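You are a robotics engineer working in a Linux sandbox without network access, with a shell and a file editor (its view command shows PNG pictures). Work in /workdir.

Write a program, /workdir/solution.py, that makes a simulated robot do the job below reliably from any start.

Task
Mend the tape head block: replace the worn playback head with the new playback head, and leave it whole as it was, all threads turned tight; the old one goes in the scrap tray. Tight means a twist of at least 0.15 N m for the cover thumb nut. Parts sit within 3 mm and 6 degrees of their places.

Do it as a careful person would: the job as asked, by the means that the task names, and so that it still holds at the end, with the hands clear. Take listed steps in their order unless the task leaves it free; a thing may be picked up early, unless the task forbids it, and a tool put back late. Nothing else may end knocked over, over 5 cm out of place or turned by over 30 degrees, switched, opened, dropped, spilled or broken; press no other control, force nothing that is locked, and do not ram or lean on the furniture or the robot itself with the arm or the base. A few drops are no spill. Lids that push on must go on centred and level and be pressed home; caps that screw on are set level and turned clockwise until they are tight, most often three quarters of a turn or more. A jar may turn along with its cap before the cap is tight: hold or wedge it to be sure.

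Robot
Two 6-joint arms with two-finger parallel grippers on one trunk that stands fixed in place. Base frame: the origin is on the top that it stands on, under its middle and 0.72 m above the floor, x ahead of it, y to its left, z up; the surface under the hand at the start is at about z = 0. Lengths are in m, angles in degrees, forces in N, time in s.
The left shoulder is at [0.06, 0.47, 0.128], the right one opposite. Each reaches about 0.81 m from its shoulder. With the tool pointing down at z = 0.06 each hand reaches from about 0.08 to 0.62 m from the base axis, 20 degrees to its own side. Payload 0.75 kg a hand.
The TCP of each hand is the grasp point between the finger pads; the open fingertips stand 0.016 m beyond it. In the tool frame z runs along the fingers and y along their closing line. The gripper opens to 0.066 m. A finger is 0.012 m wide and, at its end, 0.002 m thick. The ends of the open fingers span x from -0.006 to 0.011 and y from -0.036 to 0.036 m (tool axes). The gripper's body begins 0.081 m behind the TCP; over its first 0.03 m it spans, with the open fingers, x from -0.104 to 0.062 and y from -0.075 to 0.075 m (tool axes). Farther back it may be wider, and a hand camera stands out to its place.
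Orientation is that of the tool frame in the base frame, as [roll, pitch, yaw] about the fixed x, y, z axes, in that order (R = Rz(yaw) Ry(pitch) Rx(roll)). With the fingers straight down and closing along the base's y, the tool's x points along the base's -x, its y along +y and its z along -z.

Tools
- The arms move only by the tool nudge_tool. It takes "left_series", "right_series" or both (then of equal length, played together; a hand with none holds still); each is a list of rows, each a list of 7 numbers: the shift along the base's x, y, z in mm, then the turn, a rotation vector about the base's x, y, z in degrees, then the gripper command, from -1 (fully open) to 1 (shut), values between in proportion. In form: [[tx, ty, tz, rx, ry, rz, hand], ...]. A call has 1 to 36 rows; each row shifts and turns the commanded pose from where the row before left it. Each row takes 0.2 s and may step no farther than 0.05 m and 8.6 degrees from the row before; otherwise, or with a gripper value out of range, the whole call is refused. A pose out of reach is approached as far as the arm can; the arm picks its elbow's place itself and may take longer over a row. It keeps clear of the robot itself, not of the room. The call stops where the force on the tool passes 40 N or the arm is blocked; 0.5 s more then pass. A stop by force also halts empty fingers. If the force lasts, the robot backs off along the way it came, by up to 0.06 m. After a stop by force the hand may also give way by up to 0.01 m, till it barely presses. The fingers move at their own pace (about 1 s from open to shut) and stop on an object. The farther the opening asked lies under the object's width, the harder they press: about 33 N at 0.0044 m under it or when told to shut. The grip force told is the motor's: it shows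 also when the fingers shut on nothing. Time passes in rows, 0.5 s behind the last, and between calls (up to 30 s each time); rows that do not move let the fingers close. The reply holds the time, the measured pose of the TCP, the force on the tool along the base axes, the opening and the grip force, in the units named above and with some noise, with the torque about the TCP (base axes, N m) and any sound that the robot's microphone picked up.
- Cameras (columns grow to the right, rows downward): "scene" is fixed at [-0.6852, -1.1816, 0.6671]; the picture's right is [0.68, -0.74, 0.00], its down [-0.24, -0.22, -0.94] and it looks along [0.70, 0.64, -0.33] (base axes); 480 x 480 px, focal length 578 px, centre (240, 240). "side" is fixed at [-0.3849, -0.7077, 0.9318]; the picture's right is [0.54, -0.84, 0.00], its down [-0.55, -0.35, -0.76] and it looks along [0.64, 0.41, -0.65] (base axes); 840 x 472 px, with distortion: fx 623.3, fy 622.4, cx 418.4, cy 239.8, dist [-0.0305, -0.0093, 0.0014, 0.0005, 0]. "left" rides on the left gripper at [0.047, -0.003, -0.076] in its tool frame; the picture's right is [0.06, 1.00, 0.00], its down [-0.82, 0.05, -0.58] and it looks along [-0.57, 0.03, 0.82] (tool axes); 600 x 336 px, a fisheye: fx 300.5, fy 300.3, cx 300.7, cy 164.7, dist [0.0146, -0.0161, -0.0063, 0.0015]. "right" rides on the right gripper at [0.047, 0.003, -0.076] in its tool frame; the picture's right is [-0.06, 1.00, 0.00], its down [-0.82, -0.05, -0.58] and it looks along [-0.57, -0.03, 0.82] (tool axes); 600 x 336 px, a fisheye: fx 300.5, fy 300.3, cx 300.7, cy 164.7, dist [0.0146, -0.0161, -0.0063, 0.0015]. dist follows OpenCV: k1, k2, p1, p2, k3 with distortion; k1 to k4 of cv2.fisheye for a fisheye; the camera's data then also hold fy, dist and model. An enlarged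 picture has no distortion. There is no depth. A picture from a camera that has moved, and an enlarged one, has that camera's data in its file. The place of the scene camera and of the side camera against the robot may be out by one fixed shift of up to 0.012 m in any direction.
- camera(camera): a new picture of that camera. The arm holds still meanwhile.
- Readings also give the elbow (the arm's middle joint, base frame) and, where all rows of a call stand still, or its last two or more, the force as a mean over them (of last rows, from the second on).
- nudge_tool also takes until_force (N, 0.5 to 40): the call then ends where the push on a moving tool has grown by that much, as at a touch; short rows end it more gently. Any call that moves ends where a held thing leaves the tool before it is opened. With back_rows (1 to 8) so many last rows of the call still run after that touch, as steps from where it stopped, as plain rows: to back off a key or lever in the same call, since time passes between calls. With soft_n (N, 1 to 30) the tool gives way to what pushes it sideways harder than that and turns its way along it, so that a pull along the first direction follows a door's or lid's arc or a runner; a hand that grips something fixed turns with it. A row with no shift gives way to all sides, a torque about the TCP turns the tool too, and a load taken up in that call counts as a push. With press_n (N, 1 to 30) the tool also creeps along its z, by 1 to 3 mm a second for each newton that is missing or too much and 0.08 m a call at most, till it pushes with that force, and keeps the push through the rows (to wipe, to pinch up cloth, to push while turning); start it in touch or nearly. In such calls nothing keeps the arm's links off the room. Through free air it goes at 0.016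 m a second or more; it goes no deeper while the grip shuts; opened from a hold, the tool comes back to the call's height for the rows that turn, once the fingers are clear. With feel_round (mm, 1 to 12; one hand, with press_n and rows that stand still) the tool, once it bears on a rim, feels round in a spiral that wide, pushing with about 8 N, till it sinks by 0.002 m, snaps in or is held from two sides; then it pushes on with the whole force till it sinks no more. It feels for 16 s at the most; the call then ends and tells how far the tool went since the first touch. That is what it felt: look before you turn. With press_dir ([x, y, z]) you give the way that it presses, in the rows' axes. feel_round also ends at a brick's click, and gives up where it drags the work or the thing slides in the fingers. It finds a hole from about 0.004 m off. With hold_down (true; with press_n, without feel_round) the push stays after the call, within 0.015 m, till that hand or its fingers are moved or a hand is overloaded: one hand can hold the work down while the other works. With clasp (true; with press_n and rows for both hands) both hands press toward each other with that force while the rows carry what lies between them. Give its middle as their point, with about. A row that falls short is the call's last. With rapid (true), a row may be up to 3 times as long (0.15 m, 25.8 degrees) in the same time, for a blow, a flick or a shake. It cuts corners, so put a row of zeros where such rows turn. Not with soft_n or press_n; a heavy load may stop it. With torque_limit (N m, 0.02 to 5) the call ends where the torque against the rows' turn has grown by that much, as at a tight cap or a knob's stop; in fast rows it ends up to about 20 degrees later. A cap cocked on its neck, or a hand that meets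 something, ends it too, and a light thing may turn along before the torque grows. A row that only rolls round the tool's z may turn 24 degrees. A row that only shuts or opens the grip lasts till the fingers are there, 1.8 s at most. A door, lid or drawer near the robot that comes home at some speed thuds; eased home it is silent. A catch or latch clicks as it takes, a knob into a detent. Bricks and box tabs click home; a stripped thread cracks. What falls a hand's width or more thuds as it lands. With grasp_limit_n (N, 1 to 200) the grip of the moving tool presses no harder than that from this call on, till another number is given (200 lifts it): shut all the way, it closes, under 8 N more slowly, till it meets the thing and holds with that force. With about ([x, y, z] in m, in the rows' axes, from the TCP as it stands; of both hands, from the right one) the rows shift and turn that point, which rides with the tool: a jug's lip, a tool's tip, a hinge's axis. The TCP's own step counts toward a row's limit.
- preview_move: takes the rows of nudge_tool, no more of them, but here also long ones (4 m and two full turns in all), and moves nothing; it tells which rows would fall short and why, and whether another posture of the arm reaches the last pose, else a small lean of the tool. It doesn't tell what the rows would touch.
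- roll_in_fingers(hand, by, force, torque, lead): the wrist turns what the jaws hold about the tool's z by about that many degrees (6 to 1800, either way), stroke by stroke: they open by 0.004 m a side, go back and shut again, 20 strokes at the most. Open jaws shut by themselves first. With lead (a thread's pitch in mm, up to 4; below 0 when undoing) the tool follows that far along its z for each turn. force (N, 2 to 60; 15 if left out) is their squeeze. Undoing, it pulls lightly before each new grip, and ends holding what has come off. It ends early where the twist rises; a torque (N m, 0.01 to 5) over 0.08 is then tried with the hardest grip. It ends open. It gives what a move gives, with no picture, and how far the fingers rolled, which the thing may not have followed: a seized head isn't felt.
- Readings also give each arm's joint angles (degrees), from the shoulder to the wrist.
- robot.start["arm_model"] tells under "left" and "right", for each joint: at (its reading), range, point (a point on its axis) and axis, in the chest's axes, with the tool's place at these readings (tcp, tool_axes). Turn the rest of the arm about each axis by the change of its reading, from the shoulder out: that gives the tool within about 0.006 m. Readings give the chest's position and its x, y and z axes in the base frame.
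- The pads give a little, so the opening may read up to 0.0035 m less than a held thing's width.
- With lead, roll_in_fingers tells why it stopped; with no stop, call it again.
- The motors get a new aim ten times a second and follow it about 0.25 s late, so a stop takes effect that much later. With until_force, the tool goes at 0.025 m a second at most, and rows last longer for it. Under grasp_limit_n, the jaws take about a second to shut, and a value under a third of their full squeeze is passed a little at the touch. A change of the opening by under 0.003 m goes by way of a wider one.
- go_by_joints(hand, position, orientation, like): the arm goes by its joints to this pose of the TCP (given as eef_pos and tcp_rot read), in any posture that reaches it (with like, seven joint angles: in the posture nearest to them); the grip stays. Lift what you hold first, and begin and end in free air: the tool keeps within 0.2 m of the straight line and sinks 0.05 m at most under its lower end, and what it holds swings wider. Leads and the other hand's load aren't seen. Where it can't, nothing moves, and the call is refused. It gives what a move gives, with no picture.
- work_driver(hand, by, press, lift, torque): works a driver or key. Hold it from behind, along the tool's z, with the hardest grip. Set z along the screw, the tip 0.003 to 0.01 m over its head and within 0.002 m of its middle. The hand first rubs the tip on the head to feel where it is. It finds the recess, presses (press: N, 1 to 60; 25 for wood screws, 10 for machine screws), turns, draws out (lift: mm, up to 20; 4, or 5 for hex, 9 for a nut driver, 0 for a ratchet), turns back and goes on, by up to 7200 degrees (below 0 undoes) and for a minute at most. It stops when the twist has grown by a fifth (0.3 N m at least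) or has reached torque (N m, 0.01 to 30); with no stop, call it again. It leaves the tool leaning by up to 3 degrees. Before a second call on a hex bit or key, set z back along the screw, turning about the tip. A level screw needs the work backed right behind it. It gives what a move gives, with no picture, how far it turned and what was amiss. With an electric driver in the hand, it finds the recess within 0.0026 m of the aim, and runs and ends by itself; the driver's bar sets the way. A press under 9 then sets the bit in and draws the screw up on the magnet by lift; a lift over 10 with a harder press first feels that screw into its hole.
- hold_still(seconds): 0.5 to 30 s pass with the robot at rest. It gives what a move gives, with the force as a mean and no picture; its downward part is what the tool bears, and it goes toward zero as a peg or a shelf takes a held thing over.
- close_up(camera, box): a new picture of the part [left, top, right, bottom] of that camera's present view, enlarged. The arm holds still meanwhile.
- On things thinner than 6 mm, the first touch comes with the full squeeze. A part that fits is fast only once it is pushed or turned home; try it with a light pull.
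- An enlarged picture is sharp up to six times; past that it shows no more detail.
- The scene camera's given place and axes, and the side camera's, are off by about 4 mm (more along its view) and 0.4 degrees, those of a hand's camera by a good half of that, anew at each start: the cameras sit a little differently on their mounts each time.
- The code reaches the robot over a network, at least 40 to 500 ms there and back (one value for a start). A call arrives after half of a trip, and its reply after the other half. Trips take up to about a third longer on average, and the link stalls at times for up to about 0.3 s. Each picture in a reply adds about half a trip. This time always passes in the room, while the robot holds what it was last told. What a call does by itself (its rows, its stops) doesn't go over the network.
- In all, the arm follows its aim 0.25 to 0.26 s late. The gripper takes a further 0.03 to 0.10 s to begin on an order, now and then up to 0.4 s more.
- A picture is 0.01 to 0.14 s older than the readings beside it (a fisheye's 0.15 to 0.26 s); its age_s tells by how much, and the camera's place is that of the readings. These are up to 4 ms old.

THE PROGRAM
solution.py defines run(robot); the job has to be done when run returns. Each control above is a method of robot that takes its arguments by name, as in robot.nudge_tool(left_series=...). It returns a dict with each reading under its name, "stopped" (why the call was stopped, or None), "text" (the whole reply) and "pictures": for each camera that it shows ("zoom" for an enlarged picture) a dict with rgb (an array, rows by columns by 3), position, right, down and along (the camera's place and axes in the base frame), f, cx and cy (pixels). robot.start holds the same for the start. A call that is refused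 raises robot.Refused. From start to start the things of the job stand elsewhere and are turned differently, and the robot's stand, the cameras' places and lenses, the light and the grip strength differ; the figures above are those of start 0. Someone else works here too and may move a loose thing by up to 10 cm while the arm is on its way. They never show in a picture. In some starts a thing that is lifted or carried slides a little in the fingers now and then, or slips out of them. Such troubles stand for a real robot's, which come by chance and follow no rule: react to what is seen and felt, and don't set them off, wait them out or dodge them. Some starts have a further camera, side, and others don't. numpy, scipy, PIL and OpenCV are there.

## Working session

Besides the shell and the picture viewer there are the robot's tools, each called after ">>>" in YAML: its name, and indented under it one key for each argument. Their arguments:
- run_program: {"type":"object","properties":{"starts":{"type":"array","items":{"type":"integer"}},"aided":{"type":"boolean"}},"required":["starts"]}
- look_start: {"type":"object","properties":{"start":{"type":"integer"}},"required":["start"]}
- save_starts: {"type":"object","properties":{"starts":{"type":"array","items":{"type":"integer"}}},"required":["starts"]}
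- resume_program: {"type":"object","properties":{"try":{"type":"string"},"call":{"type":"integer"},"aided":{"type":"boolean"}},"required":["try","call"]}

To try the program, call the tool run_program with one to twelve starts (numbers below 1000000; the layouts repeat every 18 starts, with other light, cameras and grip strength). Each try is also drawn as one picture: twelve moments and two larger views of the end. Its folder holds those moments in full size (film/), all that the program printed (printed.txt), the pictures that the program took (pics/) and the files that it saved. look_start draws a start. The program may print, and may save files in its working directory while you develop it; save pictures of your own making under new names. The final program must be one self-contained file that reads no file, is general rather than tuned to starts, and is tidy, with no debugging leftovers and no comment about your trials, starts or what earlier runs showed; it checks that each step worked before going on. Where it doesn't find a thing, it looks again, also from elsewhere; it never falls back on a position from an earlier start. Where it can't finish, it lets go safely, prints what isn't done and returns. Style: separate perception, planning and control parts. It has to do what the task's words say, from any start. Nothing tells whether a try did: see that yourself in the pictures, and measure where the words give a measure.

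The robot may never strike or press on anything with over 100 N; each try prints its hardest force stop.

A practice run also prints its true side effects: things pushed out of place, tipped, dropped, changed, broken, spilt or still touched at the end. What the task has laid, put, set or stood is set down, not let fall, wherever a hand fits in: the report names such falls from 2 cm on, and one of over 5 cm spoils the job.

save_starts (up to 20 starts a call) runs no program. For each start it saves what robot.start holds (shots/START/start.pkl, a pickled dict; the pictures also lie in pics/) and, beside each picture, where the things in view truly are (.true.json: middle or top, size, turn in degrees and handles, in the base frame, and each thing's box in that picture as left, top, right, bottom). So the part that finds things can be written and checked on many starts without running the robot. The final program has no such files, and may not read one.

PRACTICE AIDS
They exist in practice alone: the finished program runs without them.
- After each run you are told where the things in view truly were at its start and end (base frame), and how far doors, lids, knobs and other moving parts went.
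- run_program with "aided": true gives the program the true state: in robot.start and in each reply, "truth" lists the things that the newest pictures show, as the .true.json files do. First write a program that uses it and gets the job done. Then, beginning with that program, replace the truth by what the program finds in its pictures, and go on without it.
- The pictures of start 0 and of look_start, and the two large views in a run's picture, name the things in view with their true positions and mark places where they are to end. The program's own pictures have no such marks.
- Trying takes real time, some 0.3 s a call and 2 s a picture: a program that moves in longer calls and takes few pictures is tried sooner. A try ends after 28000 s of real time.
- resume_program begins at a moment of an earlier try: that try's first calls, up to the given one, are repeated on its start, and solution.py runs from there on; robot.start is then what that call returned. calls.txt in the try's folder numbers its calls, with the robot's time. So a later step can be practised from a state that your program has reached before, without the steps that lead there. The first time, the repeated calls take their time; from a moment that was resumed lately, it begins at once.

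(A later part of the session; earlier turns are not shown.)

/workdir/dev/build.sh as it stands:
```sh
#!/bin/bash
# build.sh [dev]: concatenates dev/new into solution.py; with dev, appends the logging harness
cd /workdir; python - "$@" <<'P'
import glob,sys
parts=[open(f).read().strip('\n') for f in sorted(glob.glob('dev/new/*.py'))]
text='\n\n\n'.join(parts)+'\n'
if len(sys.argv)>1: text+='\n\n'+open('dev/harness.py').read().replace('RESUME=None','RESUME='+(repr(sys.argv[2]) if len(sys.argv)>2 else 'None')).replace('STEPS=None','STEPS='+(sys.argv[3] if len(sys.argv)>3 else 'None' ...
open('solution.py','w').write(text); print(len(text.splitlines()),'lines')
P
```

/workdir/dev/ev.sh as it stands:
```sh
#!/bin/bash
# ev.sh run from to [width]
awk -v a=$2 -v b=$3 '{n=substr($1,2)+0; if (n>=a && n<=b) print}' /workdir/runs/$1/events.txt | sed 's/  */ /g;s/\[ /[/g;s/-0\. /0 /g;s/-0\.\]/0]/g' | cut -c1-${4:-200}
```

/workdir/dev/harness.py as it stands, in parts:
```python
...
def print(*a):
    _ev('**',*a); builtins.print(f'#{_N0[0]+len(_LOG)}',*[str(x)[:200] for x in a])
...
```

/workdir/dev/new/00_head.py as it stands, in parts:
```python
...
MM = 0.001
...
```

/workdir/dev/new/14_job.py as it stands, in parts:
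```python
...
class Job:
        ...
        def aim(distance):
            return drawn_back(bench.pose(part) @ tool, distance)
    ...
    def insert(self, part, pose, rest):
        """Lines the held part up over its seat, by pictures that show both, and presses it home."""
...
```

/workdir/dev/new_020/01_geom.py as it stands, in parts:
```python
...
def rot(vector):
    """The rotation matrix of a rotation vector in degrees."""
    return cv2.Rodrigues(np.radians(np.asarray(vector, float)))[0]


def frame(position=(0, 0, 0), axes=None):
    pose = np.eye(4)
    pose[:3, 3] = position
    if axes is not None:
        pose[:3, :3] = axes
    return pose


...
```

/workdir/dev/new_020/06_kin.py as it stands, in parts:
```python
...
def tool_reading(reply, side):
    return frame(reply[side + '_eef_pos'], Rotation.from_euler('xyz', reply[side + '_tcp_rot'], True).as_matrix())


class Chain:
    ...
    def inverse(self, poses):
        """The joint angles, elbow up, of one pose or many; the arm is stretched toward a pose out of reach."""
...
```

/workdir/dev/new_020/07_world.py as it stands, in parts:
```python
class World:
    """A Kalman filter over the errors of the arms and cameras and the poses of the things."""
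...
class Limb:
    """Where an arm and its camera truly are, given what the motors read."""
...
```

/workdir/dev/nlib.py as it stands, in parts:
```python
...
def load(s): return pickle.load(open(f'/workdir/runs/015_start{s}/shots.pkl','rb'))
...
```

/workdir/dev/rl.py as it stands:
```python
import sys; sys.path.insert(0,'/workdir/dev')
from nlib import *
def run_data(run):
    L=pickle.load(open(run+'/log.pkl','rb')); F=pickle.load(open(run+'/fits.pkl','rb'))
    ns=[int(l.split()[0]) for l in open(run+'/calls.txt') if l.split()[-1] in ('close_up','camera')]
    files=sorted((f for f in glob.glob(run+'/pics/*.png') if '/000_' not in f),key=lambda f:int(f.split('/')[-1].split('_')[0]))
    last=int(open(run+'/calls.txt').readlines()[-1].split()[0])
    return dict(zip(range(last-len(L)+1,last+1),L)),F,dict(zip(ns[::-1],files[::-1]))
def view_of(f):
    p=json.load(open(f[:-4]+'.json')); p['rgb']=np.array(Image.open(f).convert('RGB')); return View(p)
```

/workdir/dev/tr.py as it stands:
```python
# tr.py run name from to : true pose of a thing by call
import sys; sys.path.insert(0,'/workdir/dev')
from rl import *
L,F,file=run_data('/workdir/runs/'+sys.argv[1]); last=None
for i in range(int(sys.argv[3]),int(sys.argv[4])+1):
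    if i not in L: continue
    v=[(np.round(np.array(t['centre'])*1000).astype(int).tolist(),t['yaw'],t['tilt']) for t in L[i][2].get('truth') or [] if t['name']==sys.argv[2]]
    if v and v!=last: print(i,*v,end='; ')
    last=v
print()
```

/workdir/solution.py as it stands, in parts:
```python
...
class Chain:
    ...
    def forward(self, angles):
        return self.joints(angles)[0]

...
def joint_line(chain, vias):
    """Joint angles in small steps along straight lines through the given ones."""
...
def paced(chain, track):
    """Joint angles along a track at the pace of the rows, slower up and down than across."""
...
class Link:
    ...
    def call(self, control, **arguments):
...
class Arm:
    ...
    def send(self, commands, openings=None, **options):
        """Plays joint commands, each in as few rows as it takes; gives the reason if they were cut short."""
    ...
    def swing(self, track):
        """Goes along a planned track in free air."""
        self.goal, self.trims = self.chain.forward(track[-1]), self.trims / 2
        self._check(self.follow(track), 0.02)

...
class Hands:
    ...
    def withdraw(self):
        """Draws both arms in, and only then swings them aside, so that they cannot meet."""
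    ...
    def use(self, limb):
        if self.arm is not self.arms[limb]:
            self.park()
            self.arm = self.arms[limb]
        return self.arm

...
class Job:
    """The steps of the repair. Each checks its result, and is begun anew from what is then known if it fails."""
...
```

View /tmp/a.png

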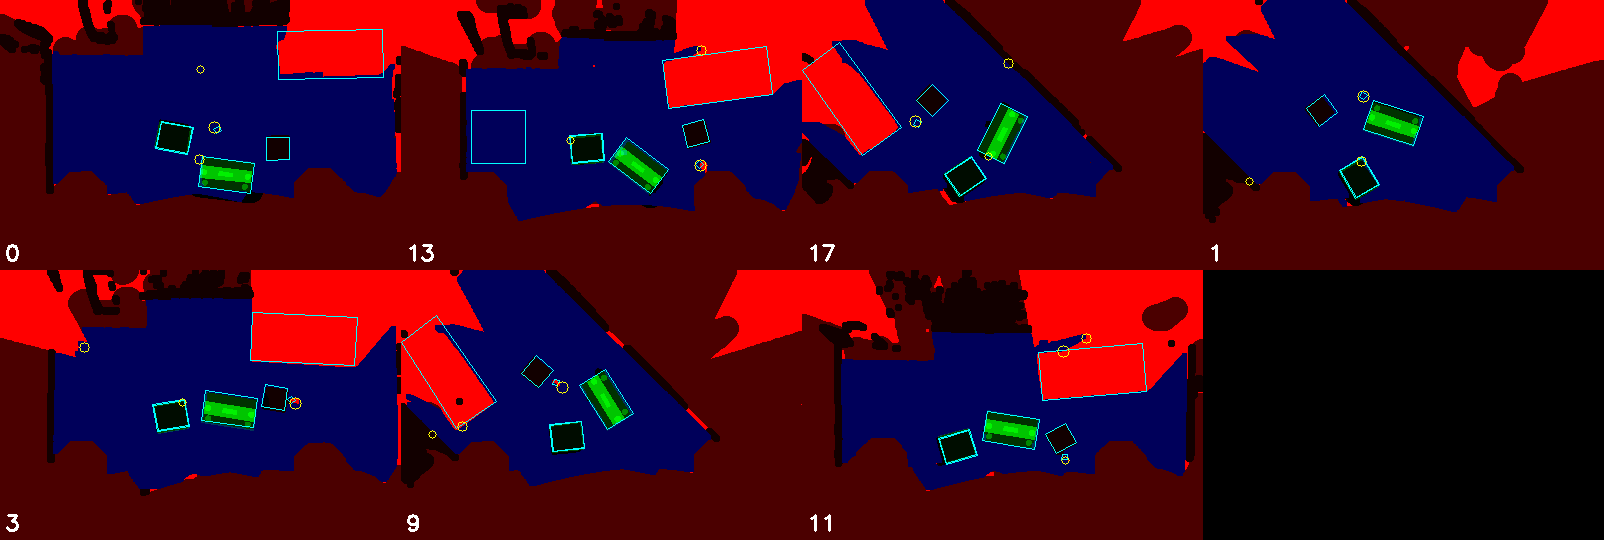

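```bash
cd /workdir && for s in 1 9; do echo == $s; grep "descend\|feel\|seating\|\*\*\| ! \|tighten \[\|not bare" runs/024_start$s/events.txt | sed 's/  */ /g;s/\[ /[/g;s/-0\. /0 /g;s/-0\.\]/0]/g' | cut -c1-260; done; for s in 1 3 9 11; do grep settle runs/024_start$s/events.txt | awk '{printf "%s ",$4}'; echo; done
```

```text
== 1
#1 t0 ! ['heard: thud'] None
#90 t263 seating first nut 0.69/53[0.4 0.9 -1.7][-0.1 0. 0 ] [0 -0.1 6.4 0. 0 0. ]
#105 t290 descend 0.0 0.3,0.6,6.0 -0.3,0.5,1.3 -0.7,0.3,1.3 F [5, 2, -1]
#144 t426 seating second nut 0.64/52[1.1 -0.8 -3.4][0.1 0 0 ] [0 -0.3 5.9 0.2 0 0 ]
#163 t460 descend 0.0 0.2,0.3,7.7 0.1,0.0,3.0 -0.4,0.0,-1.1 -0.8,-0.1,-1.5 F [-3, 2, 7, 0]
#182 t490 descend 0.0 -0.4,-0.6,4.5 -1.0,-0.0,-0.0 -1.9,0.6,-0.4 F [-3, 3, -3]
#201 t522 descend 0.0 -0.9,0.0,7.8 -0.1,0.2,4.2 -1.0,-0.2,0.7 -1.9,0.6,-1.1 -2.2,0.3,-1.3 F [-3, -2, 1, 10, 0]
#210 t533 ! ['heard: pop'] None
#219 t549 descend 0.0 -0.4,0.5,8.6 -0.4,0.4,5.2 -0.2,0.2,1.5 -1.3,0.5,-0.3 -2.0,0.6,-0.5 F [-1, -2, 5, 13, 2]
#245 t600 ! ['heard: snap'] None
#247 t604 descend 0 0.3,-0.1,9.1 0.3,-0.1,5.6 0.3,-0.2,3.3 0.3,-0.2,0.5 0.2,-0.3,0.4 F [2, 2, 4, 4, -2]
#253 t614 seating new head 0.68/62[-0.7 0.5 -1.6][-0.1 0. 0 ] [0 0. 0.1 0.2 0 -0.1]
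#283 t663 descend 0 -1.2,-0.8,38.0 -0.3,-0.2,29.9 0.0,-0.1,21.7 -1.0,-1.1,17.6 -0.4,-0.6,10.0 0.1,0.1,2.1 0.1,-0.5,1.1 0.1,-0.4,1.1 F [-3, -3, -2, -1, -2, 7, 7, -1]
#289 t673 seating hum shield 0.66/94[-0.8 0.3 -2.3][0.1 0.2 -0.1] [-0.1 -0.2 -0.7 0.1 -0.2 0.1]
#317 t716 descend 0 0.3,1.4,21.5 -1.3,1.9,18.0 -1.4,1.9,17.3 -1.4,1.7,17.2 F [0, 4, -1, -3]
#319 t718 descend 7 -1.1,1.7,17.3 -0.7,1.1,18.5 F [-3, -2]
#320 t718 ! [] stopped in row 3 (left hand): it sank and bears again, or is held from two sides; the commanded pose is now the measured one
#321 t727 feel ['the left tool went since the first touch: [-0.0015, 0.0043, -0.0162]']
#323 t729 descend 0 -0.0,0.0,1.0 -0.1,0.0,1.0 F [5, 5]
#329 t740 seating cover 0.70/261[0.4 -0.2 0.4][0.5 -0.3 0.1] [0.2 -0.3 0.3 -0.8 0 0.1]
#357 t786 descend 0 0.6,-0.7,9.4 1.3,0.2,4.2 -0.2,0.4,-1.3 -0.2,0.4,-1.4 F [-2, -1, 1, -2]
#363 t796 seating first nut 0.65/52[-0.2 0.1 0.2][0 -0.2 0. ] [-0.1 -0.1 6.5 0.1 0 0. ]
#403 t923 tighten [5, -1, 5, 5, 26, 36, -1, 1] ->0.33
#408 t931 seating first nut 0.77/43[-0.2 -1.3 -2.2][0.1 0. 0 ] [-0.2 0.1 0.3 0 0 0. ]
#408 t931 ** The first nut is tight: 0.33 N m.
#428 t966 descend 0 -0.1,-0.1,9.8 -1.4,0.0,7.1 -0.2,-0.2,5.8 0.2,-0.1,1.2 -0.3,-0.1,0.9 F [4, 2, -5, 7, -1]
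#434 t976 seating second nut 0.69/53[-0.8 0.9 -2.4][0 0. 0] [-0.3 -0.2 6.3 0.1 -0.1 0 ]
#469 t1094 tighten [1, 3, 3, 6, 29, -2, 0] ->0.26
#474 t1103 seating second nut 0.74/42[-1.7 1.2 -3.2][-0.1 -0.1 0 ] [0.1 0.3 0.5 -0.1 0 0 ]
#474 t1103 ** The second nut is tight: 0.26 N m.
#474 t1103 ** The head block is mended.
== 9
#78 t232 seating first nut 0.69/54[-0.3 0.8 -0.9][-0.1 0 0 ] [-0.2 0 6.1 0. 0 0. ]
#96 t261 descend 0.0 0.8,0.0,5.5 2.4,0.3,0.6 0.7,-0.1,0.8 F [2, 15, 5]
#138 t398 seating second nut 0.68/55[0.2 0 -1. ][0 0. 0] [-0.3 0 5.9 0. -0.2 0 ]
#154 t424 descend 0.0 0.9,0.7,7.0 -0.2,0.5,2.8 -0.7,0.7,1.7 -3.9,0.2,4.9 F [-2, -1, 2, 0]
#154 t424 ** Could not take off the second nut yet: the second nut met something above the table.
#161 t436 descend 0.0 0.4,0.3,4.0 -0.3,-1.0,0.6 -0.7,-1.2,0.5 F [0, 2, -2]
#183 t474 descend 0.0 1.7,-0.2,6.7 2.3,0.4,2.7 1.1,-0.0,0.4 0.8,-0.1,0.2 F [-3, 0, 11, 3]
#204 t513 descend 0.0 -0.3,0.0,8.8 1.2,0.9,5.7 0.2,0.6,2.5 -1.3,0.4,2.1 -1.6,0.4,2.1 F [-2, -2, 7, 4, -3]
#216 t529 ! ['heard: pop'] None
#223 t540 descend 0.0 -0.1,0.6,8.1 2.4,0.5,1.6 -0.4,0.9,0.6 F [-3, 10, 0]
#249 t590 descend 0.0 5.1,1.8,4.9 0.7,0.7,0.4 -0.8,0.1,-0.2 F [-1, 6, 3]
#281 t645 ! ['heard: snap'] None
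#283 t649 descend 0 0.4,0.4,12.2 -0.6,-0.0,5.8 -0.6,0.4,2.6 -0.3,-0.0,-1.5 -0.3,-0.1,-1.5 F [-2, 8, -1, 0, 6]
#289 t658 seating new head 0.66/62[-0.2 -0.4 0.1][0.1 -0.2 -0.1] [-0.1 0 -0.9 -0.7 -0.1 -0.3]
#319 t704 descend 0 0.3,-0.2,37.5 1.1,-0.4,31.8 1.1,-0.9,26.1 -0.7,-0.9,24.7 0.9,-0.8,15.6 -0.7,-1.0,9.0 0.2,0.2,3.4 0.5,0.2,-0.8 -0.5,0.2,1.6 F [-3, -4, -3, -2, 1, -2, -1, -2, -3]
#321 t706 descend 7 -0.4,0.1,2.9 -0.2,0.1,0.5 F [-2, -3]
#327 t716 seating hum shield 0.75/56[-1.9 -0.1 -4. ][0 -0.4 0. ] [-0.2 -0.3 0. 0 -0.3 0. ]
#340 t739 ! [] stopped in row 8 (right hand): the held thing left the tool; the commanded pose is now the measured one
#341 t742 ** Could not fit the cover yet: stopped in row 8 (right hand): the held thing left the tool; the commanded pose is now the measured one.
#384 t814 descend 0 0.6,0.5,18.4 -1.3,0.6,16.5 -1.6,0.7,16.4 F [-3, 1, -3]
#386 t816 descend 7 -1.5,0.8,16.8 -2.0,1.0,16.5 F [0, -2]
#387 t816 ! [] stopped in row 3 (right hand): it sank and bears again, or is held from two sides; the commanded pose is now the measured one
#388 t828 feel ['the right tool went since the first touch: [-0.0037, -0.0039, -0.0163]']
#390 t830 descend 0 -0.0,0.0,0.2 -0.7,-0.1,1.5 F [-4, -3]
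#396 t842 seating cover 0.76/306[-0.1 0.3 0.3][0.6 -0.1 0 ] [0.1 0.3 0.3 -0.4 -0.1 0 ]
#419 t876 descend 0 -0.2,0.2,9.2 0.4,0.1,2.0 -0.0,0.0,-0.6 -0.0,-0.0,-0.6 F [-2, 4, 9, 2]
#425 t886 seating first nut 0.60/55[-0.2 -1.2 -0.7][0.2 -0.1 0. ] [-0.4 -0.2 6.7 0.1 -0.2 0 ]
#459 t995 tighten [4, 5, 5, 8, 16, 20, 30, 32, 5, -1] ->0.27
#464 t1004 seating first nut 0.71/44[0.4 -2.2 -3.4][0.3 0 0 ] [-0.5 -0.2 0.7 0.2 -0.1 0 ]
#464 t1004 ** The first nut is tight: 0.27 N m.
#499 t1062 descend 0 -0.8,1.2,11.6 -1.5,2.3,10.0 -1.3,1.3,10.2 F [2, -3, -4]
#501 t1065 descend 7 -3.3,2.9,16.1 -1.8,1.8,16.7 F [-4, -4]
#502 t1065 ! [] stopped in row 3 (left hand): it sank and bears again, or is held from two sides; the commanded pose is now the measured one
#503 t1073 feel ['the left tool went since the first touch: [-0.0038, 0.003, -0.0066]']
#505 t1075 descend 0 0.1,-0.0,-1.2 -0.0,0.1,-1.4 F [4, 5]
#511 t1085 seating second nut 0.64/53[0.6 -0.3 -1.8][0.1 0.1 0 ] [-0.3 -0.5 6.4 0.4 -0.1 0. ]
#558 t1215 tighten [-1, -1, 2, 10, 31, 3, -1] ->0.31
#563 t1223 seating second nut 0.65/42[-1.4 -0.4 -2.1][0.1 0 0. ] [-0.3 -0.4 0. 0.2 -0.1 0 ]
#563 t1223 ** The second nut is tight: 0.31 N m.
#563 t1223 ** The head block is mended.
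1 1 2 2 4 1 5 0 1 0 0 2 2 1 2 4 1 3 3 0 1 0 0 0 3 0 0 2 0 8 3 1 8 3 0 8 6 1 5 0 1 2 1 1 0 2 0 2 5 1 1 
0 0 2 0 2 0 0 1 0 1 0 0 1 0 1 0 2 0 1 0 2 0 2 0 2 1 5 0 2 0 3 3 0 0 1 1 8 2 2 5 2 3 3 1 5 1 5 0 3 4 1 3 4 2 5 
1 1 0 2 0 0 2 4 0 1 0 4 4 4 1 0 1 0 2 2 2 0 3 0 2 2 1 0 8 1 0 8 2 1 1 1 8 1 0 6 0 0 2 2 3 0 8 3 8 1 2 5 5 5 5 
1 0 0 3 2 0 0 1 0 1 0 1 1 2 2 1 4 0 0 0 2 0 0 0 0 0 2 1 1 0 6 1 0 2 0 1 4 5 0 4 0 3 2 4 1 1 2 0 0 1 1 3 2 2 1 
```

```bash
cd /workdir && dev/ev.sh 024_start9 138 168 170;  python dev/tr.py 024_start9 'cover thumb nut' 140 165; dev/ev.sh 024_start9 338 362 170; python dev/tr.py 024_start9 'head cover' 335 365
```

```text
#138 t398 fits 0.68/56[-0.6 -0.4 -1.1][0. -0.3 0 ]
#138 t398 see head block l True 0.72/294[-0.4 -0.9 -0.9][0 0. 0.1] [317.1 -17.8 0. ] yaw32 up1.00
#138 t398 seating second nut 0.68/55[0.2 0 -1. ][0 0. 0] [-0.3 0 5.9 0. -0.2 0 ]
#138 t398 plan second nut left final [480. 100. 0.] yaw60 up1.00 grip z [0. 0. -1.] q [-41. 50. 51. 0. 79. -11.] cpu1.8
#139 t404 swing l 11 top 149 miss [1.2 0.9 -1.6]
#140 t404 see head block l True 0.68/497[-0.2 0.2 -2.4][0.2 0. 0 ] [317.4 -17.6 0 ] yaw32 up1.00
#142 t406 see head block l True 0.67/367[-0.3 0.1 0.3][0 0 -0.1] [317.2 -17.7 0. ] yaw32 up1.00
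#143 t408 settle 1 [-0.3 -0.2 -0.3] [0. -0.3 0 ]
#144 t409 settle 0 [0.4 -0.2 0.7] [0.1 0. -0.1]
#145 t410 closed second nut 0.0209 32.8
#147 t412 see held l True 0.72/54[0.2 -0.6 -1.4][0.3 0 0 ] [3.4 0.1 21.7] yaw90 up-1.00
#147 t412 plan second nut left final [480. 100. 0.] yaw60 up1.00 grip z [0 0 -1.] q [-41. 50. 51. 0. 79. -11.] cpu1.7
#148 t416 swing l 6 top 110 miss [0. 0.4 -6.8]
#149 t416 see held l True 0.50/54 0.57/55 0.63/55 [3.4 0.2 21.7] yaw90 up-1.00
#154 t424 descend 0.0 0.9,0.7,7.0 -0.2,0.5,2.8 -0.7,0.7,1.7 -3.9,0.2,4.9 F [-2, -1, 2, 0]
#154 t424 ** Could not take off the second nut yet: the second nut met something above the table.
#155 t426 plan second nut left final [552. 208. 0.] yaw90 up1.00 grip z [0 0 -1.] q [-28. 49. 52. 0. 78. -28.] cpu1.7
#156 t430 swing l 5 top 57 miss [-0.4 -0.5 -5. ]
#157 t430 see held l True 0.72/54[0.1 -0.6 -1.6][0.1 0. 0 ] [3.4 0.2 21.8] yaw90 up-1.00
#161 t436 descend 0.0 0.4,0.3,4.0 -0.3,-1.0,0.6 -0.7,-1.2,0.5 F [0, 2, -2]
#163 t439 STEP take off the cover cpu50
#163 t439 plan cover right final [156. -224. 0.] yaw90 up1.00 grip z [0. 0. -1.] q [69. -2. 136. 0. 46. -21.] cpu0.1
#164 t444 swing l 20 top 330 miss [-2.2 1.4 -1.2]
#165 t449 swing r 18 top 331 miss [0 -1.1 6. ]
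#166 t449 see head block r True 0.78/330[0.6 0.4 0.1][-0.1 -0.1 0. ] [317.6 -17.3 0. ] yaw32 up1.00
#168 t451 see head block r True 0.78/220[0 -0.3 1.5][-0.1 -0.1 0 ] [317.7 -17.5 0 ] yaw32 up1.00
140 ([301, -190, 8], 127.0, 0) ([395, 26, 75], 33.0, 0); 145 ([301, -190, 8], 127.0, 0) ([395, 26, 76], 33.0, 0); 146 ([301, -190, 8], 127.0, 0) ([395, 27, 95], 33.0, 0); 147 ([301, -190, 8], 127.0, 0) ([395, 26, 95], 33.0, 0); 148 ([301, -190, 8], 127.0, 0) ([483, 98, 35], 61.0, 1); 150 ([301, -190, 8], 127.0, 0) ([483, 98, 14], 61.0, 0); 151 ([301, -190, 8], 127.0, 0) ([484, 97, 10], 61.0, 0); 152 ([301, -190, 8], 127.0, 0) ([484, 97, 9], 61.0, 1); 153 ([301, -190, 8], 127.0, 0) ([487, 95, 12], 61.0, 1); 154 ([301, -190, 8], 127.0, 0) ([489, 94, 18], 61.0, 1); 155 ([301, -190, 8], 127.0, 0) ([491, 94, 40], 61.0, 1); 156 ([301, -190, 8], 127.0, 0) ([556, 204, 37], 91.0, 0); 158 ([301, -190, 8], 127.0, 0) ([556, 205, 11], 91.0, 0); 159 ([301, -190, 8], 127.0, 0) ([556, 203, 8], 91.0, 0); 160 ([301, -190, 8], 127.0, 0) ([557, 203, 8], 91.0, 1); 161 ([301, -190, 8], 127.0, 0) ([556, 203, 8], 91.0, 0); 
#339 t739 see held r True 0.84/112[-0.4 -0.1 0.5][-0.1 0.2 -0.1] [4.1 -0.1 23.3] yaw-180 up-1.00
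#339 t739 plan cover right final [318.4 -17.6 58. ] yaw32 up1.00 grip z [0. 0. -1.] q [60. 37. 63. 0 80. 28.] cpu0.0
#340 t739 ! [] stopped in row 8 (right hand): the held thing left the tool; the commanded pose is now the measured one
#341 t742 ** Could not fit the cover yet: stopped in row 8 (right hand): the held thing left the tool; the commanded pose is now the measured one.
#344 t747 swing r 3 top 161 miss [-0.6 0.3 -1.1]
#346 t750 swing r 6 top 172 miss [1.4 -1.5 3.6]
#348 t756 swing r 17 top 172 miss [-0.3 1.1 2. ]
#350 t758 swing r 6 top 170 miss [-1.2 0 -0.7]
#351 t758 colour 0.0
#351 t758 colour 0.0
#351 t758 colour 0.0
#351 t758 examine cover [341.1 -45.3 16. ] False 0.52/253 0.52/253 0.52/283 0.46/273 False cpu2
#352 t762 swing r 9 top 161 miss [-0.5 0.7 -1.9]
#354 t766 swing r 6 top 163 miss [-1.4 0.1 -1. ]
#356 t771 swing r 17 top 152 miss [0.6 -0.1 0.9]
#358 t776 swing r 15 top 155 miss [0.3 1. -1.4]
#359 t776 colour 0.94
#359 t776 colour 0.46
#359 t776 colour 0.98
#359 t776 fits 0.89/227 0.89/227 0.80/200 0.94/224
#359 t776 see cover r True 0.89/227[-0.8 -0.1 -0.3][0 0.1 0.1] [171.2 -206.1 0.1] yaw86 up1.00
#359 t776 see cover r True 0.80/200[0.4 0. 0.1][-0.1 0 0 ] [171.2 -206.1 0.2] yaw86 up1.00
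#359 t776 examine cover [170.1 -204.3 0. ] True [171.2 -206. 0. ] yaw86 up1.00 cpu3
#359 t776 plan cover right final [318.5 -17.6 58. ] yaw32 up1.00 grip z [0. 0. -1.] q [60. 37. 63. 0 80. 28.] cpu0.0
#360 t781 swing r 16 top 131 miss [0.1 0.4 -0.7]
#361 t781 see cover r True 0.77/181[-0.2 0. -0.4][-0.2 0 -0.1] [171.2 -206. 0. ] yaw86 up1.00
335 ([157, -226, 9], 90.0, 0); 338 ([157, -226, 32], 90.0, 0); 340 ([173, -208, 9], 86.0, 0); 
```

```bash
cd /workdir && cat > dev/k4.py <<'P'
import sys; sys.path.insert(0,'/workdir/dev')
from k3 import *
run,a,b=sys.argv[1],int(sys.argv[2]),int(sys.argv[3])
L,F,file=run_data('runs/'+run); s=int(run.split('start')[1])
start=pickle.load(open(f'/workdir/shots/{s%18}/start.pkl','rb')); w=World()
for side in ('left','right'):
    limb=Limb(side,start,w); aim=None; q0=None
    for i,(n,k,r) in L.items():
        if 'time' not in r: continue
        q=limb.chain.inverse(tool_reading(r,side)); aims=[]
        if n=='go_by_joints' and k['hand']==side: aim=frame(k['position'],Rotation.from_euler('xyz',k['orientation'],True).as_matrix()); aims=[aim,aim,aim]
        elif side+'_series' in k and aim is not None:
            aims=[aim]
            for row in k[side+'_series']: aim=frame(aim[:3,3]+np.array(row[:3])*MM,rot(row[3:6])@aim[:3,:3]); aims.append(aim)
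        if aims and a<=i<=b:
            C=limb.chain.inverse(np.array(aims)); D=C[max(0,len(C)-4)] if len(C)==6 else C[-2]
            print(i,side[0],len(C)-1,f"t{r['time']:.1f}",' | '.join(f"j{j+1} q {q[j]:.2f} d{q[j]-q0[j]:+.2f} drv{D[j]-q[j]:+.2f} end{C[-1][j]-q[j]:+.2f}" for j in (1,2,4)),'z%.1f'%(r[side+'_eef_pos'][2]*1000),r[side+'_joint angles'][1:4:2])
        q0=q
P
python dev/k4.py 024_start9 147 162; python dev/k4.py 024_start9 486 503
```

```text
148 l 8 t416.5 j2 q 49.01 d+3.80 drv-1.13 end-2.46 | j3 q 46.72 d+4.20 drv+0.43 end+0.03 | j5 q 82.87 d-7.45 drv-0.40 end-0.25 z50.3 [49.0, 46.7]
150 l 5 t418.6 j2 q 49.35 d+0.34 drv-0.57 end-1.82 | j3 q 50.16 d+3.44 drv-0.81 end-0.07 | j5 q 78.79 d-4.08 drv+0.77 end-0.55 z29.1 [49.4, 50.1]
151 l 5 t420.2 j2 q 49.52 d+0.16 drv-0.25 end-1.58 | j3 q 50.65 d+0.49 drv+0.44 end+0.04 | j5 q 77.78 d-1.01 drv-0.70 end-0.54 z25.0 [49.5, 50.6]
152 l 5 t421.8 j2 q 49.29 d-0.23 drv+0.20 end-1.13 | j3 q 51.30 d+0.64 drv+0.18 end-0.22 | j5 q 77.00 d-0.78 drv-0.53 end-0.37 z24.0 [49.3, 51.2]
153 l 5 t423.4 j2 q 49.47 d+0.18 drv+0.09 end-1.25 | j3 q 50.33 d-0.97 drv+1.23 end+0.83 | j5 q 77.27 d+0.28 drv-0.94 end-0.78 z27.3 [49.4, 50.4]
154 l 1 t424.2 j2 q 49.35 d-0.11 drv-1.14 end-1.48 | j3 q 49.40 d-0.93 drv+1.76 end+0.63 | j5 q 77.91 d+0.63 drv-1.42 end-0.74 z33.3 [49.4, 49.3]
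155 l 5 t425.8 j2 q 49.24 d-0.12 drv-3.42 end-2.32 | j3 q 45.46 d-3.93 drv+1.54 end+0.97 | j5 q 82.02 d+4.11 drv-1.78 end-0.73 z54.9 [49.2, 45.5]
156 l 7 t429.8 j2 q 47.93 d-1.31 drv-3.53 end-2.21 | j3 q 48.41 d+2.95 drv+0.34 end-0.09 | j5 q 82.03 d+0.01 drv-0.35 end-0.16 z52.1 [48.0, 48.2]
158 l 5 t431.8 j2 q 48.96 d+1.03 drv-1.05 end-2.19 | j3 q 51.47 d+3.06 drv-0.58 end+0.07 | j5 q 77.90 d-4.13 drv+0.89 end-0.36 z26.2 [49.0, 51.4]
159 l 5 t433.4 j2 q 49.00 d+0.04 drv-1.60 end-1.60 | j3 q 52.04 d+0.57 drv+0.69 end+0.25 | j5 q 76.84 d-1.06 drv-0.82 end-0.63 z22.9 [49.0, 52.1]
160 l 5 t435.0 j2 q 48.85 d-0.15 drv-1.40 end-1.40 | j3 q 52.35 d+0.31 drv+0.94 end+0.50 | j5 q 76.41 d-0.43 drv-1.14 end-0.95 z22.8 [48.9, 52.3]
161 l 1 t435.8 j2 q 48.87 d+0.02 drv-1.42 end-1.58 | j3 q 52.15 d-0.20 drv+0.70 end-0.16 | j5 q 76.81 d+0.41 drv-1.36 end-0.46 z23.6 [48.8, 52.2]
162 l 1 t436.8 j2 q 48.77 d-0.10 drv-1.48 end-1.48 | j3 q 52.85 d+0.70 drv-0.85 end-0.85 | j5 q 75.99 d-0.82 drv+0.36 end+0.36 z21.0 [48.8, 52.7]
487 l 5 t1045.1 j2 q 45.81 d-0.01 drv-3.91 end-2.66 | j3 q 42.46 d+2.52 drv+1.08 end+1.78 | j5 q 89.46 d-2.34 drv-0.67 end-1.34 z104.0 [45.8, 42.4]
489 l 5 t1047.0 j2 q 45.00 d-0.81 drv-3.58 end-2.06 | j3 q 43.89 d+1.43 drv+1.45 end+0.74 | j5 q 88.59 d-0.87 drv-1.23 end-0.79 z104.4 [45.0, 43.8]
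490 l 5 t1048.6 j2 q 44.53 d-0.47 drv-3.26 end-1.65 | j3 q 44.78 d+0.89 drv+0.75 end-0.11 | j5 q 87.98 d-0.61 drv-0.85 end-0.25 z104.3 [44.6, 44.7]
491 l 5 t1050.3 j2 q 45.27 d+0.73 drv-0.81 end-2.36 | j3 q 43.53 d-1.25 drv+1.18 end+1.18 | j5 q 89.00 d+1.02 drv-0.73 end-1.28 z103.7 [45.3, 43.4]
492 l 5 t1051.9 j2 q 44.86 d-0.41 drv-3.50 end-2.09 | j3 q 44.10 d+0.57 drv+1.45 end+0.61 | j5 q 88.50 d-0.49 drv-1.34 end-0.93 z104.7 [44.9, 44.1]
493 l 5 t1053.5 j2 q 44.12 d-0.74 drv-2.85 end-1.39 | j3 q 44.57 d+0.46 drv+1.13 end+0.20 | j5 q 88.24 d-0.26 drv-1.28 end-0.76 z109.5 [44.1, 44.5]
494 l 5 t1055.1 j2 q 44.97 d+0.86 drv-0.73 end-2.04 | j3 q 43.56 d-1.01 drv+1.03 end+1.03 | j5 q 88.89 d+0.65 drv-1.25 end-1.25 z106.4 [45.1, 43.4]
495 l 5 t1056.7 j2 q 45.04 d+0.06 drv-3.46 end-2.22 | j3 q 44.09 d+0.54 drv+1.60 end+0.67 | j5 q 88.33 d-0.56 drv-1.37 end-0.85 z103.0 [45.1, 44.0]
496 l 5 t1058.3 j2 q 44.88 d-0.16 drv-3.53 end-2.19 | j3 q 43.93 d-0.16 drv+1.83 end+0.90 | j5 q 88.54 d+0.20 drv-1.61 end-1.09 z105.4 [45.0, 43.8]
497 l 5 t1059.9 j2 q 44.91 d+0.03 drv-3.63 end-2.22 | j3 q 44.17 d+0.24 drv+2.13 end+1.19 | j5 q 87.99 d-0.55 drv-1.65 end-1.13 z103.9 [45.0, 44.1]
498 l 5 t1061.5 j2 q 44.71 d-0.20 drv-3.43 end-2.02 | j3 q 44.50 d+0.33 drv+2.09 end+1.15 | j5 q 87.89 d-0.10 drv-1.84 end-1.32 z104.1 [44.7, 44.5]
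499 l 1 t1062.3 j2 q 44.74 d+0.03 drv-2.06 end-2.08 | j3 q 43.32 d-1.18 drv+2.34 end+1.20 | j5 q 88.40 d+0.51 drv-1.83 end-1.11 z110.1 [44.6, 43.5]
500 l 5 t1063.9 j2 q 44.89 d+0.15 drv-1.22 end-2.20 | j3 q 42.92 d-0.40 drv+2.85 end+1.54 | j5 q 89.23 d+0.83 drv-1.96 end-1.48 z110.6 [44.9, 42.9]
501 l 1 t1064.7 j2 q 44.82 d-0.07 drv-2.13 end-1.98 | j3 q 41.50 d-1.43 drv+2.97 end+1.45 | j5 q 89.86 d+0.64 drv-2.12 end-1.24 z118.9 [44.8, 41.4]
502 l 3 t1072.2 j2 q 42.18 d-2.64 drv+0.66 end+0.66 | j3 q 51.38 d+9.88 drv-8.44 end-8.44 | j5 q 81.51 d-8.36 drv+7.12 end+7.12 z92.8 [42.2, 51.3]
503 l 2 t1073.0 j2 q 42.20 d+0.02 drv-2.06 end-2.06 | j3 q 51.32 d-0.06 drv+0.07 end+0.07 | j5 q 81.54 d+0.04 drv-0.64 end-0.64 z92.9 [42.2, 51.3]
```

```bash
cd /workdir && dev/build.sh && cat >> solution.py <<'P'


def run(robot):
    np.set_printoptions(precision=2, suppress=True, linewidth=200)
    job = Job(robot); job.hands.withdraw(); f = open('events.txt', 'w', buffering=1)
    arm = job.hands.use(job.planner.limbs[0]); ch = arm.chain; R = job.link
    def gbj(q):
        aim = ch.forward(q)
        R.call('go_by_joints', hand=arm.side, position=aim[:3, 3].tolist(), orientation=Rotation.from_matrix(aim[:3, :3]).as_euler('xyz', degrees=True).tolist(), like=R.readings[arm.side + '_joint angles'])
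        arm.aim = aim
    def series(tag, c, how, n=3):
        t = R.readings['time']
        (gbj(c) if how == 'g' else arm.send([c] * how)); t = R.readings['time'] - t
        Q = [arm.angles]
        for k in range(n):
            arm.send([c]); Q.append(arm.angles)
        Q = np.array(Q) - q0
        print(tag, how, 'dt %.1f' % t, 'cmd', (c - c0)[[1, 2, 4]], 'j2', Q[:, 1], 'j3', Q[:, 2], 'j5', Q[:, 4], file=f)
    for base in ([-41, 44.5, 44, 0, 88, -11], [-41, 25, 80, 0, 75, -11]):
        arm.swing(paced(ch, joint_line(ch, [arm.angles, np.array(base, float)])))
        q0 = arm.angles; c0 = ch.inverse(arm.aim); print('at', q0, 'cmd-q', c0 - q0, file=f)
        series('still', c0, 1)
        e = np.eye(6)
        for how in (1, 'g'):
            for d in (1.2 * e[1], 0 * e[1], -1.2 * e[1], 0 * e[1], 1.2 * (e[2] - e[4]), 0 * e[1], -1.2 * (e[2] - e[4]), 0 * e[1]):
                series('step', c0 + d, how)
P
```

```text
2104 lines
```

>>> run_program:
  starts: [9]
  aided: true

```text
start 9: the program ran to its end; ended at 124 s after 144 calls; force stops 0; side effects: none; picture: runs/025_start9/film.png
truly, at the start (base frame, m): head block plate middle [0.32, -0.02, 0.037], turned 32.0 degrees; tape guide middle [0.274, -0.097, 0.032], turned 32.0 degrees; tape guide middle [0.41, -0.013, 0.032], turned 32.0 degrees; hum shield middle [0.361, 0.005, 0.037], turned 32.0 degrees; head cover middle [0.32, -0.02, 0.067], turned 32.0 degrees; erase head middle [0.279, -0.045, 0.035], turned 32.0 degrees; record head middle [0.32, -0.02, 0.035], turned 32.0 degrees; playback head middle [0.388, 0.182, 0.011], turned 163.0 degrees; cover thumb nut middle [0.245, -0.066, 0.069], turned 32.0 degrees; cover thumb nut middle [0.395, 0.026, 0.069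], turned 32.0 degrees; worn playback head middle [0.361, 0.005, 0.035], turned 32.0 degrees; scrap top [0.172, 0.137, 0.004], turned 96.0 degrees; spare head board middle [0.431, 0.256, 0.009], turned 50.0 degrees; scrap tray middle [0.172, 0.137, 0.011], turned 96.0 degrees
truly, at the end (base frame, m): head block plate middle [0.32, -0.02, 0.037], turned 32.0 degrees; tape guide middle [0.274, -0.097, 0.032], turned 32.0 degrees; tape guide middle [0.41, -0.013, 0.032], turned 32.0 degrees; hum shield middle [0.361, 0.005, 0.037], turned 32.0 degrees; head cover middle [0.32, -0.02, 0.067], turned 32.0 degrees; erase head middle [0.279, -0.045, 0.035], turned 32.0 degrees; record head middle [0.32, -0.02, 0.035], turned 32.0 degrees; playback head middle [0.388, 0.182, 0.011], turned 163.0 degrees; cover thumb nut middle [0.245, -0.066, 0.069], turned 32.0 degrees; cover thumb nut middle [0.395, 0.026, 0.069], turned 32.0 degrees; worn playback head middle [0.361, 0.005, 0.035], turned 32.0 degrees; scrap top [0.172, 0.137, 0.004], turned 96.0 degrees; spare head board middle [0.431, 0.256, 0.009], turned 50.0 degrees; scrap tray middle [0.172, 0.137, 0.011], turned 96.0 degrees; head block leaflet middle [0.43, 0.62, 0.133], turned 35.0 degrees
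truly, parts that move: brown carton left bottom flap turns from 90 (shut) to 0 (open) degrees: 0 at the start, 0 to 0 on the way, 0 at the end
```

```bash
cd /workdir && sed 's/  */ /g;s/\[ /[/g' runs/025_start9/events.txt
```

```text
at [-41.11 43.66 45.28 -0.08 87.37 -11.28] cmd-q [0.11 -0.67 -1.71 0.08 0.63 0.28]
still 1 dt 0.8 cmd [0. 0. 0.] j2 [0. -0.09 -0.12 -0.09] j3 [-0.02 0.13 0.18 0.12] j5 [0.02 -0.14 -0.16 -0.12]
step 1 dt 0.8 cmd [1.2 0. 0. ] j2 [0.49 0.51 0.54 0.44] j3 [-0.4 -0.44 -0.49 -0.31] j5 [0.32 0.34 0.36 0.18]
step 1 dt 0.8 cmd [0. 0. 0.] j2 [0.44 0.5 0.41 0.46] j3 [-0.66 -0.93 -0.8 -0.93] j5 [0.44 0.64 0.5 0.58]
step 1 dt 0.8 cmd [-1.2 0. 0. ] j2 [0.42 0.42 0.5 0.48] j3 [-0.86 -0.89 -0.85 -0.85] j5 [0.47 0.49 0.57 0.59]
step 1 dt 0.8 cmd [0. 0. 0.] j2 [0.5 0.45 0.42 0.42] j3 [-0.65 -0.5 -0.44 -0.44] j5 [0.37 0.27 0.23 0.25]
step 1 dt 0.8 cmd [0. 1.2 -1.2] j2 [0.28 0.28 0.39 0.37] j3 [0.19 0.21 0.02 0.08] j5 [-0.74 -0.76 -0.58 -0.62]
step 1 dt 0.8 cmd [0. 0. 0.] j2 [0.29 0.31 0.32 0.27] j3 [-0.16 -0.24 -0.28 -0.26] j5 [0. 0.06 0.08 0.1 ]
step 1 dt 0.8 cmd [0. -1.2 1.2] j2 [0.21 0.26 0.27 0.16] j3 [-1.22 -1.4 -1.46 -1.28] j5 [1.04 1.16 1.2 1.04]
step 1 dt 0.8 cmd [0. 0. 0.] j2 [0.27 0.23 0.2 0.18] j3 [-1.15 -0.89 -0.82 -0.76] j5 [0.51 0.38 0.34 0.3 ]
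step g dt 0.8 cmd [1.2 0. 0. ] j2 [0.69 0.69 0.71 0.71] j3 [-0.98 -0.94 -0.97 -0.93] j5 [0.41 0.37 0.37 0.33]
step g dt 0.8 cmd [0. 0. 0.] j2 [0.79 0.74 0.72 0.72] j3 [-1.24 -1.16 -1.11 -1.11] j5 [0.57 0.45 0.43 0.43]
step g dt 0.8 cmd [-1.2 0. 0. ] j2 [0.7 0.68 0.71 0.57] j3 [-1.17 -1.23 -1.36 -1.16] j5 [0.61 0.59 0.67 0.51]
step g dt 0.8 cmd [0. 0. 0.] j2 [0.56 0.7 0.73 0.64] j3 [-0.87 -1.73 -1.8 -1.66] j5 [0.15 0.93 0.97 0.83]
step g dt 0.8 cmd [0. 1.2 -1.2] j2 [0.63 0.58 0.58 0.7 ] j3 [-1.01 -0.86 -0.82 -1. ] j5 [0.07 -0.03 -0.07 0.09]
step g dt 0.8 cmd [0. 0. 0.] j2 [0.65 0.65 0.7 0.7 ] j3 [-1.16 -1.22 -1.33 -1.35] j5 [0.61 0.67 0.73 0.75]
step g dt 0.8 cmd [0. -1.2 1.2] j2 [0.6 0.51 0.54 0.55] j3 [-2.66 -2.55 -2.65 -2.72] j5 [2.07 1.95 2.01 2.05]
step g dt 0.8 cmd [0. 0. 0.] j2 [0.63 0.62 0.59 0.58] j3 [-1.98 -1.91 -1.82 -1.77] j5 [1.14 1.08 1.02 0.97]
at [-40.96 25.22 80.35 -0.1 74.42 -10.83] cmd-q [-0.04 -1.49 -0.75 0.1 0.58 -0.17]
still 1 dt 0.8 cmd [0. 0. 0.] j2 [-0.01 -0.01 -0.01 -0.04] j3 [-0.01 -0.01 -0.02 0.02] j5 [0.02 0.02 0.03 0.02]
step 1 dt 0.7 cmd [1.2 0. 0. ] j2 [-0.01 0.07 0.07 0.09] j3 [0.12 -0.03 -0.02 -0.03] j5 [-0.11 0.06 0.05 0.04]
step 1 dt 0.8 cmd [0. 0. 0.] j2 [0.07 0.07 0.07 0.08] j3 [-0.02 -0.03 -0.07 -0.1 ] j5 [0.18 0.2 0.24 0.26]
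step 1 dt 0.8 cmd [-1.2 0. 0. ] j2 [-0.3 -0.32 -0.35 -0.36] j3 [-0.02 -0.04 -0.01 -0.03] j5 [0.15 0.18 0.18 0.21]
step 1 dt 0.8 cmd [0. 0. 0.] j2 [-0.36 -0.39 -0.39 -0.38] j3 [-0.01 0.01 -0.02 -0.06] j5 [0.25 0.21 0.23 0.26]
step 1 dt 0.8 cmd [0. 1.2 -1.2] j2 [-0.41 -0.41 -0.41 -0.41] j3 [0.62 0.67 0.71 0.73] j5 [-0.51 -0.55 -0.58 -0.59]
step 1 dt 1.0 cmd [0. 0. 0.] j2 [-0.42 -0.41 -0.38 -0.43] j3 [0.36 0.27 0.18 0.22] j5 [0.17 0.26 0.32 0.23]
step 1 dt 0.8 cmd [0. -1.2 1.2] j2 [-0.44 -0.44 -0.49 -0.47] j3 [-0.87 -1.08 -1.04 -1.11] j5 [1.42 1.64 1.55 1.6 ]
step 1 dt 0.8 cmd [0. 0. 0.] j2 [-0.45 -0.47 -0.48 -0.5 ] j3 [-0.75 -0.68 -0.64 -0.59] j5 [0.92 0.87 0.85 0.81]
step g dt 0.8 cmd [1.2 0. 0. ] j2 [-0.05 -0. 0. 0.07] j3 [-0.54 -0.41 -0.4 -0.49] j5 [0.52 0.43 0.42 0.54]
step g dt 0.8 cmd [0. 0. 0.] j2 [0.04 0.05 0.05 0.04] j3 [-0.47 -0.5 -0.51 -0.52] j5 [0.56 0.6 0.62 0.64]
step g dt 0.9 cmd [-1.2 0. 0. ] j2 [-0.21 -0.24 -0.26 -0.27] j3 [-0.52 -0.52 -0.51 -0.53] j5 [0.56 0.58 0.59 0.62]
step g dt 0.8 cmd [0. 0. 0.] j2 [-0.32 -0.32 -0.32 -0.32] j3 [-0.37 -0.37 -0.37 -0.37] j5 [0.38 0.38 0.38 0.38]
step g dt 0.8 cmd [0. 1.2 -1.2] j2 [-0.34 -0.31 -0.33 -0.34] j3 [0.48 0.45 0.5 0.54] j5 [-0.45 -0.45 -0.48 -0.51]
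step g dt 0.9 cmd [0. 0. 0.] j2 [-0.33 -0.31 -0.29 -0.34] j3 [0.23 0.02 -0.04 -0. ] j5 [0.11 0.28 0.33 0.24]
step g dt 0.8 cmd [0. -1.2 1.2] j2 [-0.37 -0.36 -0.34 -0.38] j3 [-1.1 -1.18 -1.25 -1.3 ] j5 [1.37 1.44 1.47 1.56]
step g dt 0.8 cmd [0. 0. 0.] j2 [-0.35 -0.34 -0.36 -0.36] j3 [-0.74 -0.72 -0.66 -0.65] j5 [0.77 0.76 0.71 0.69]
```

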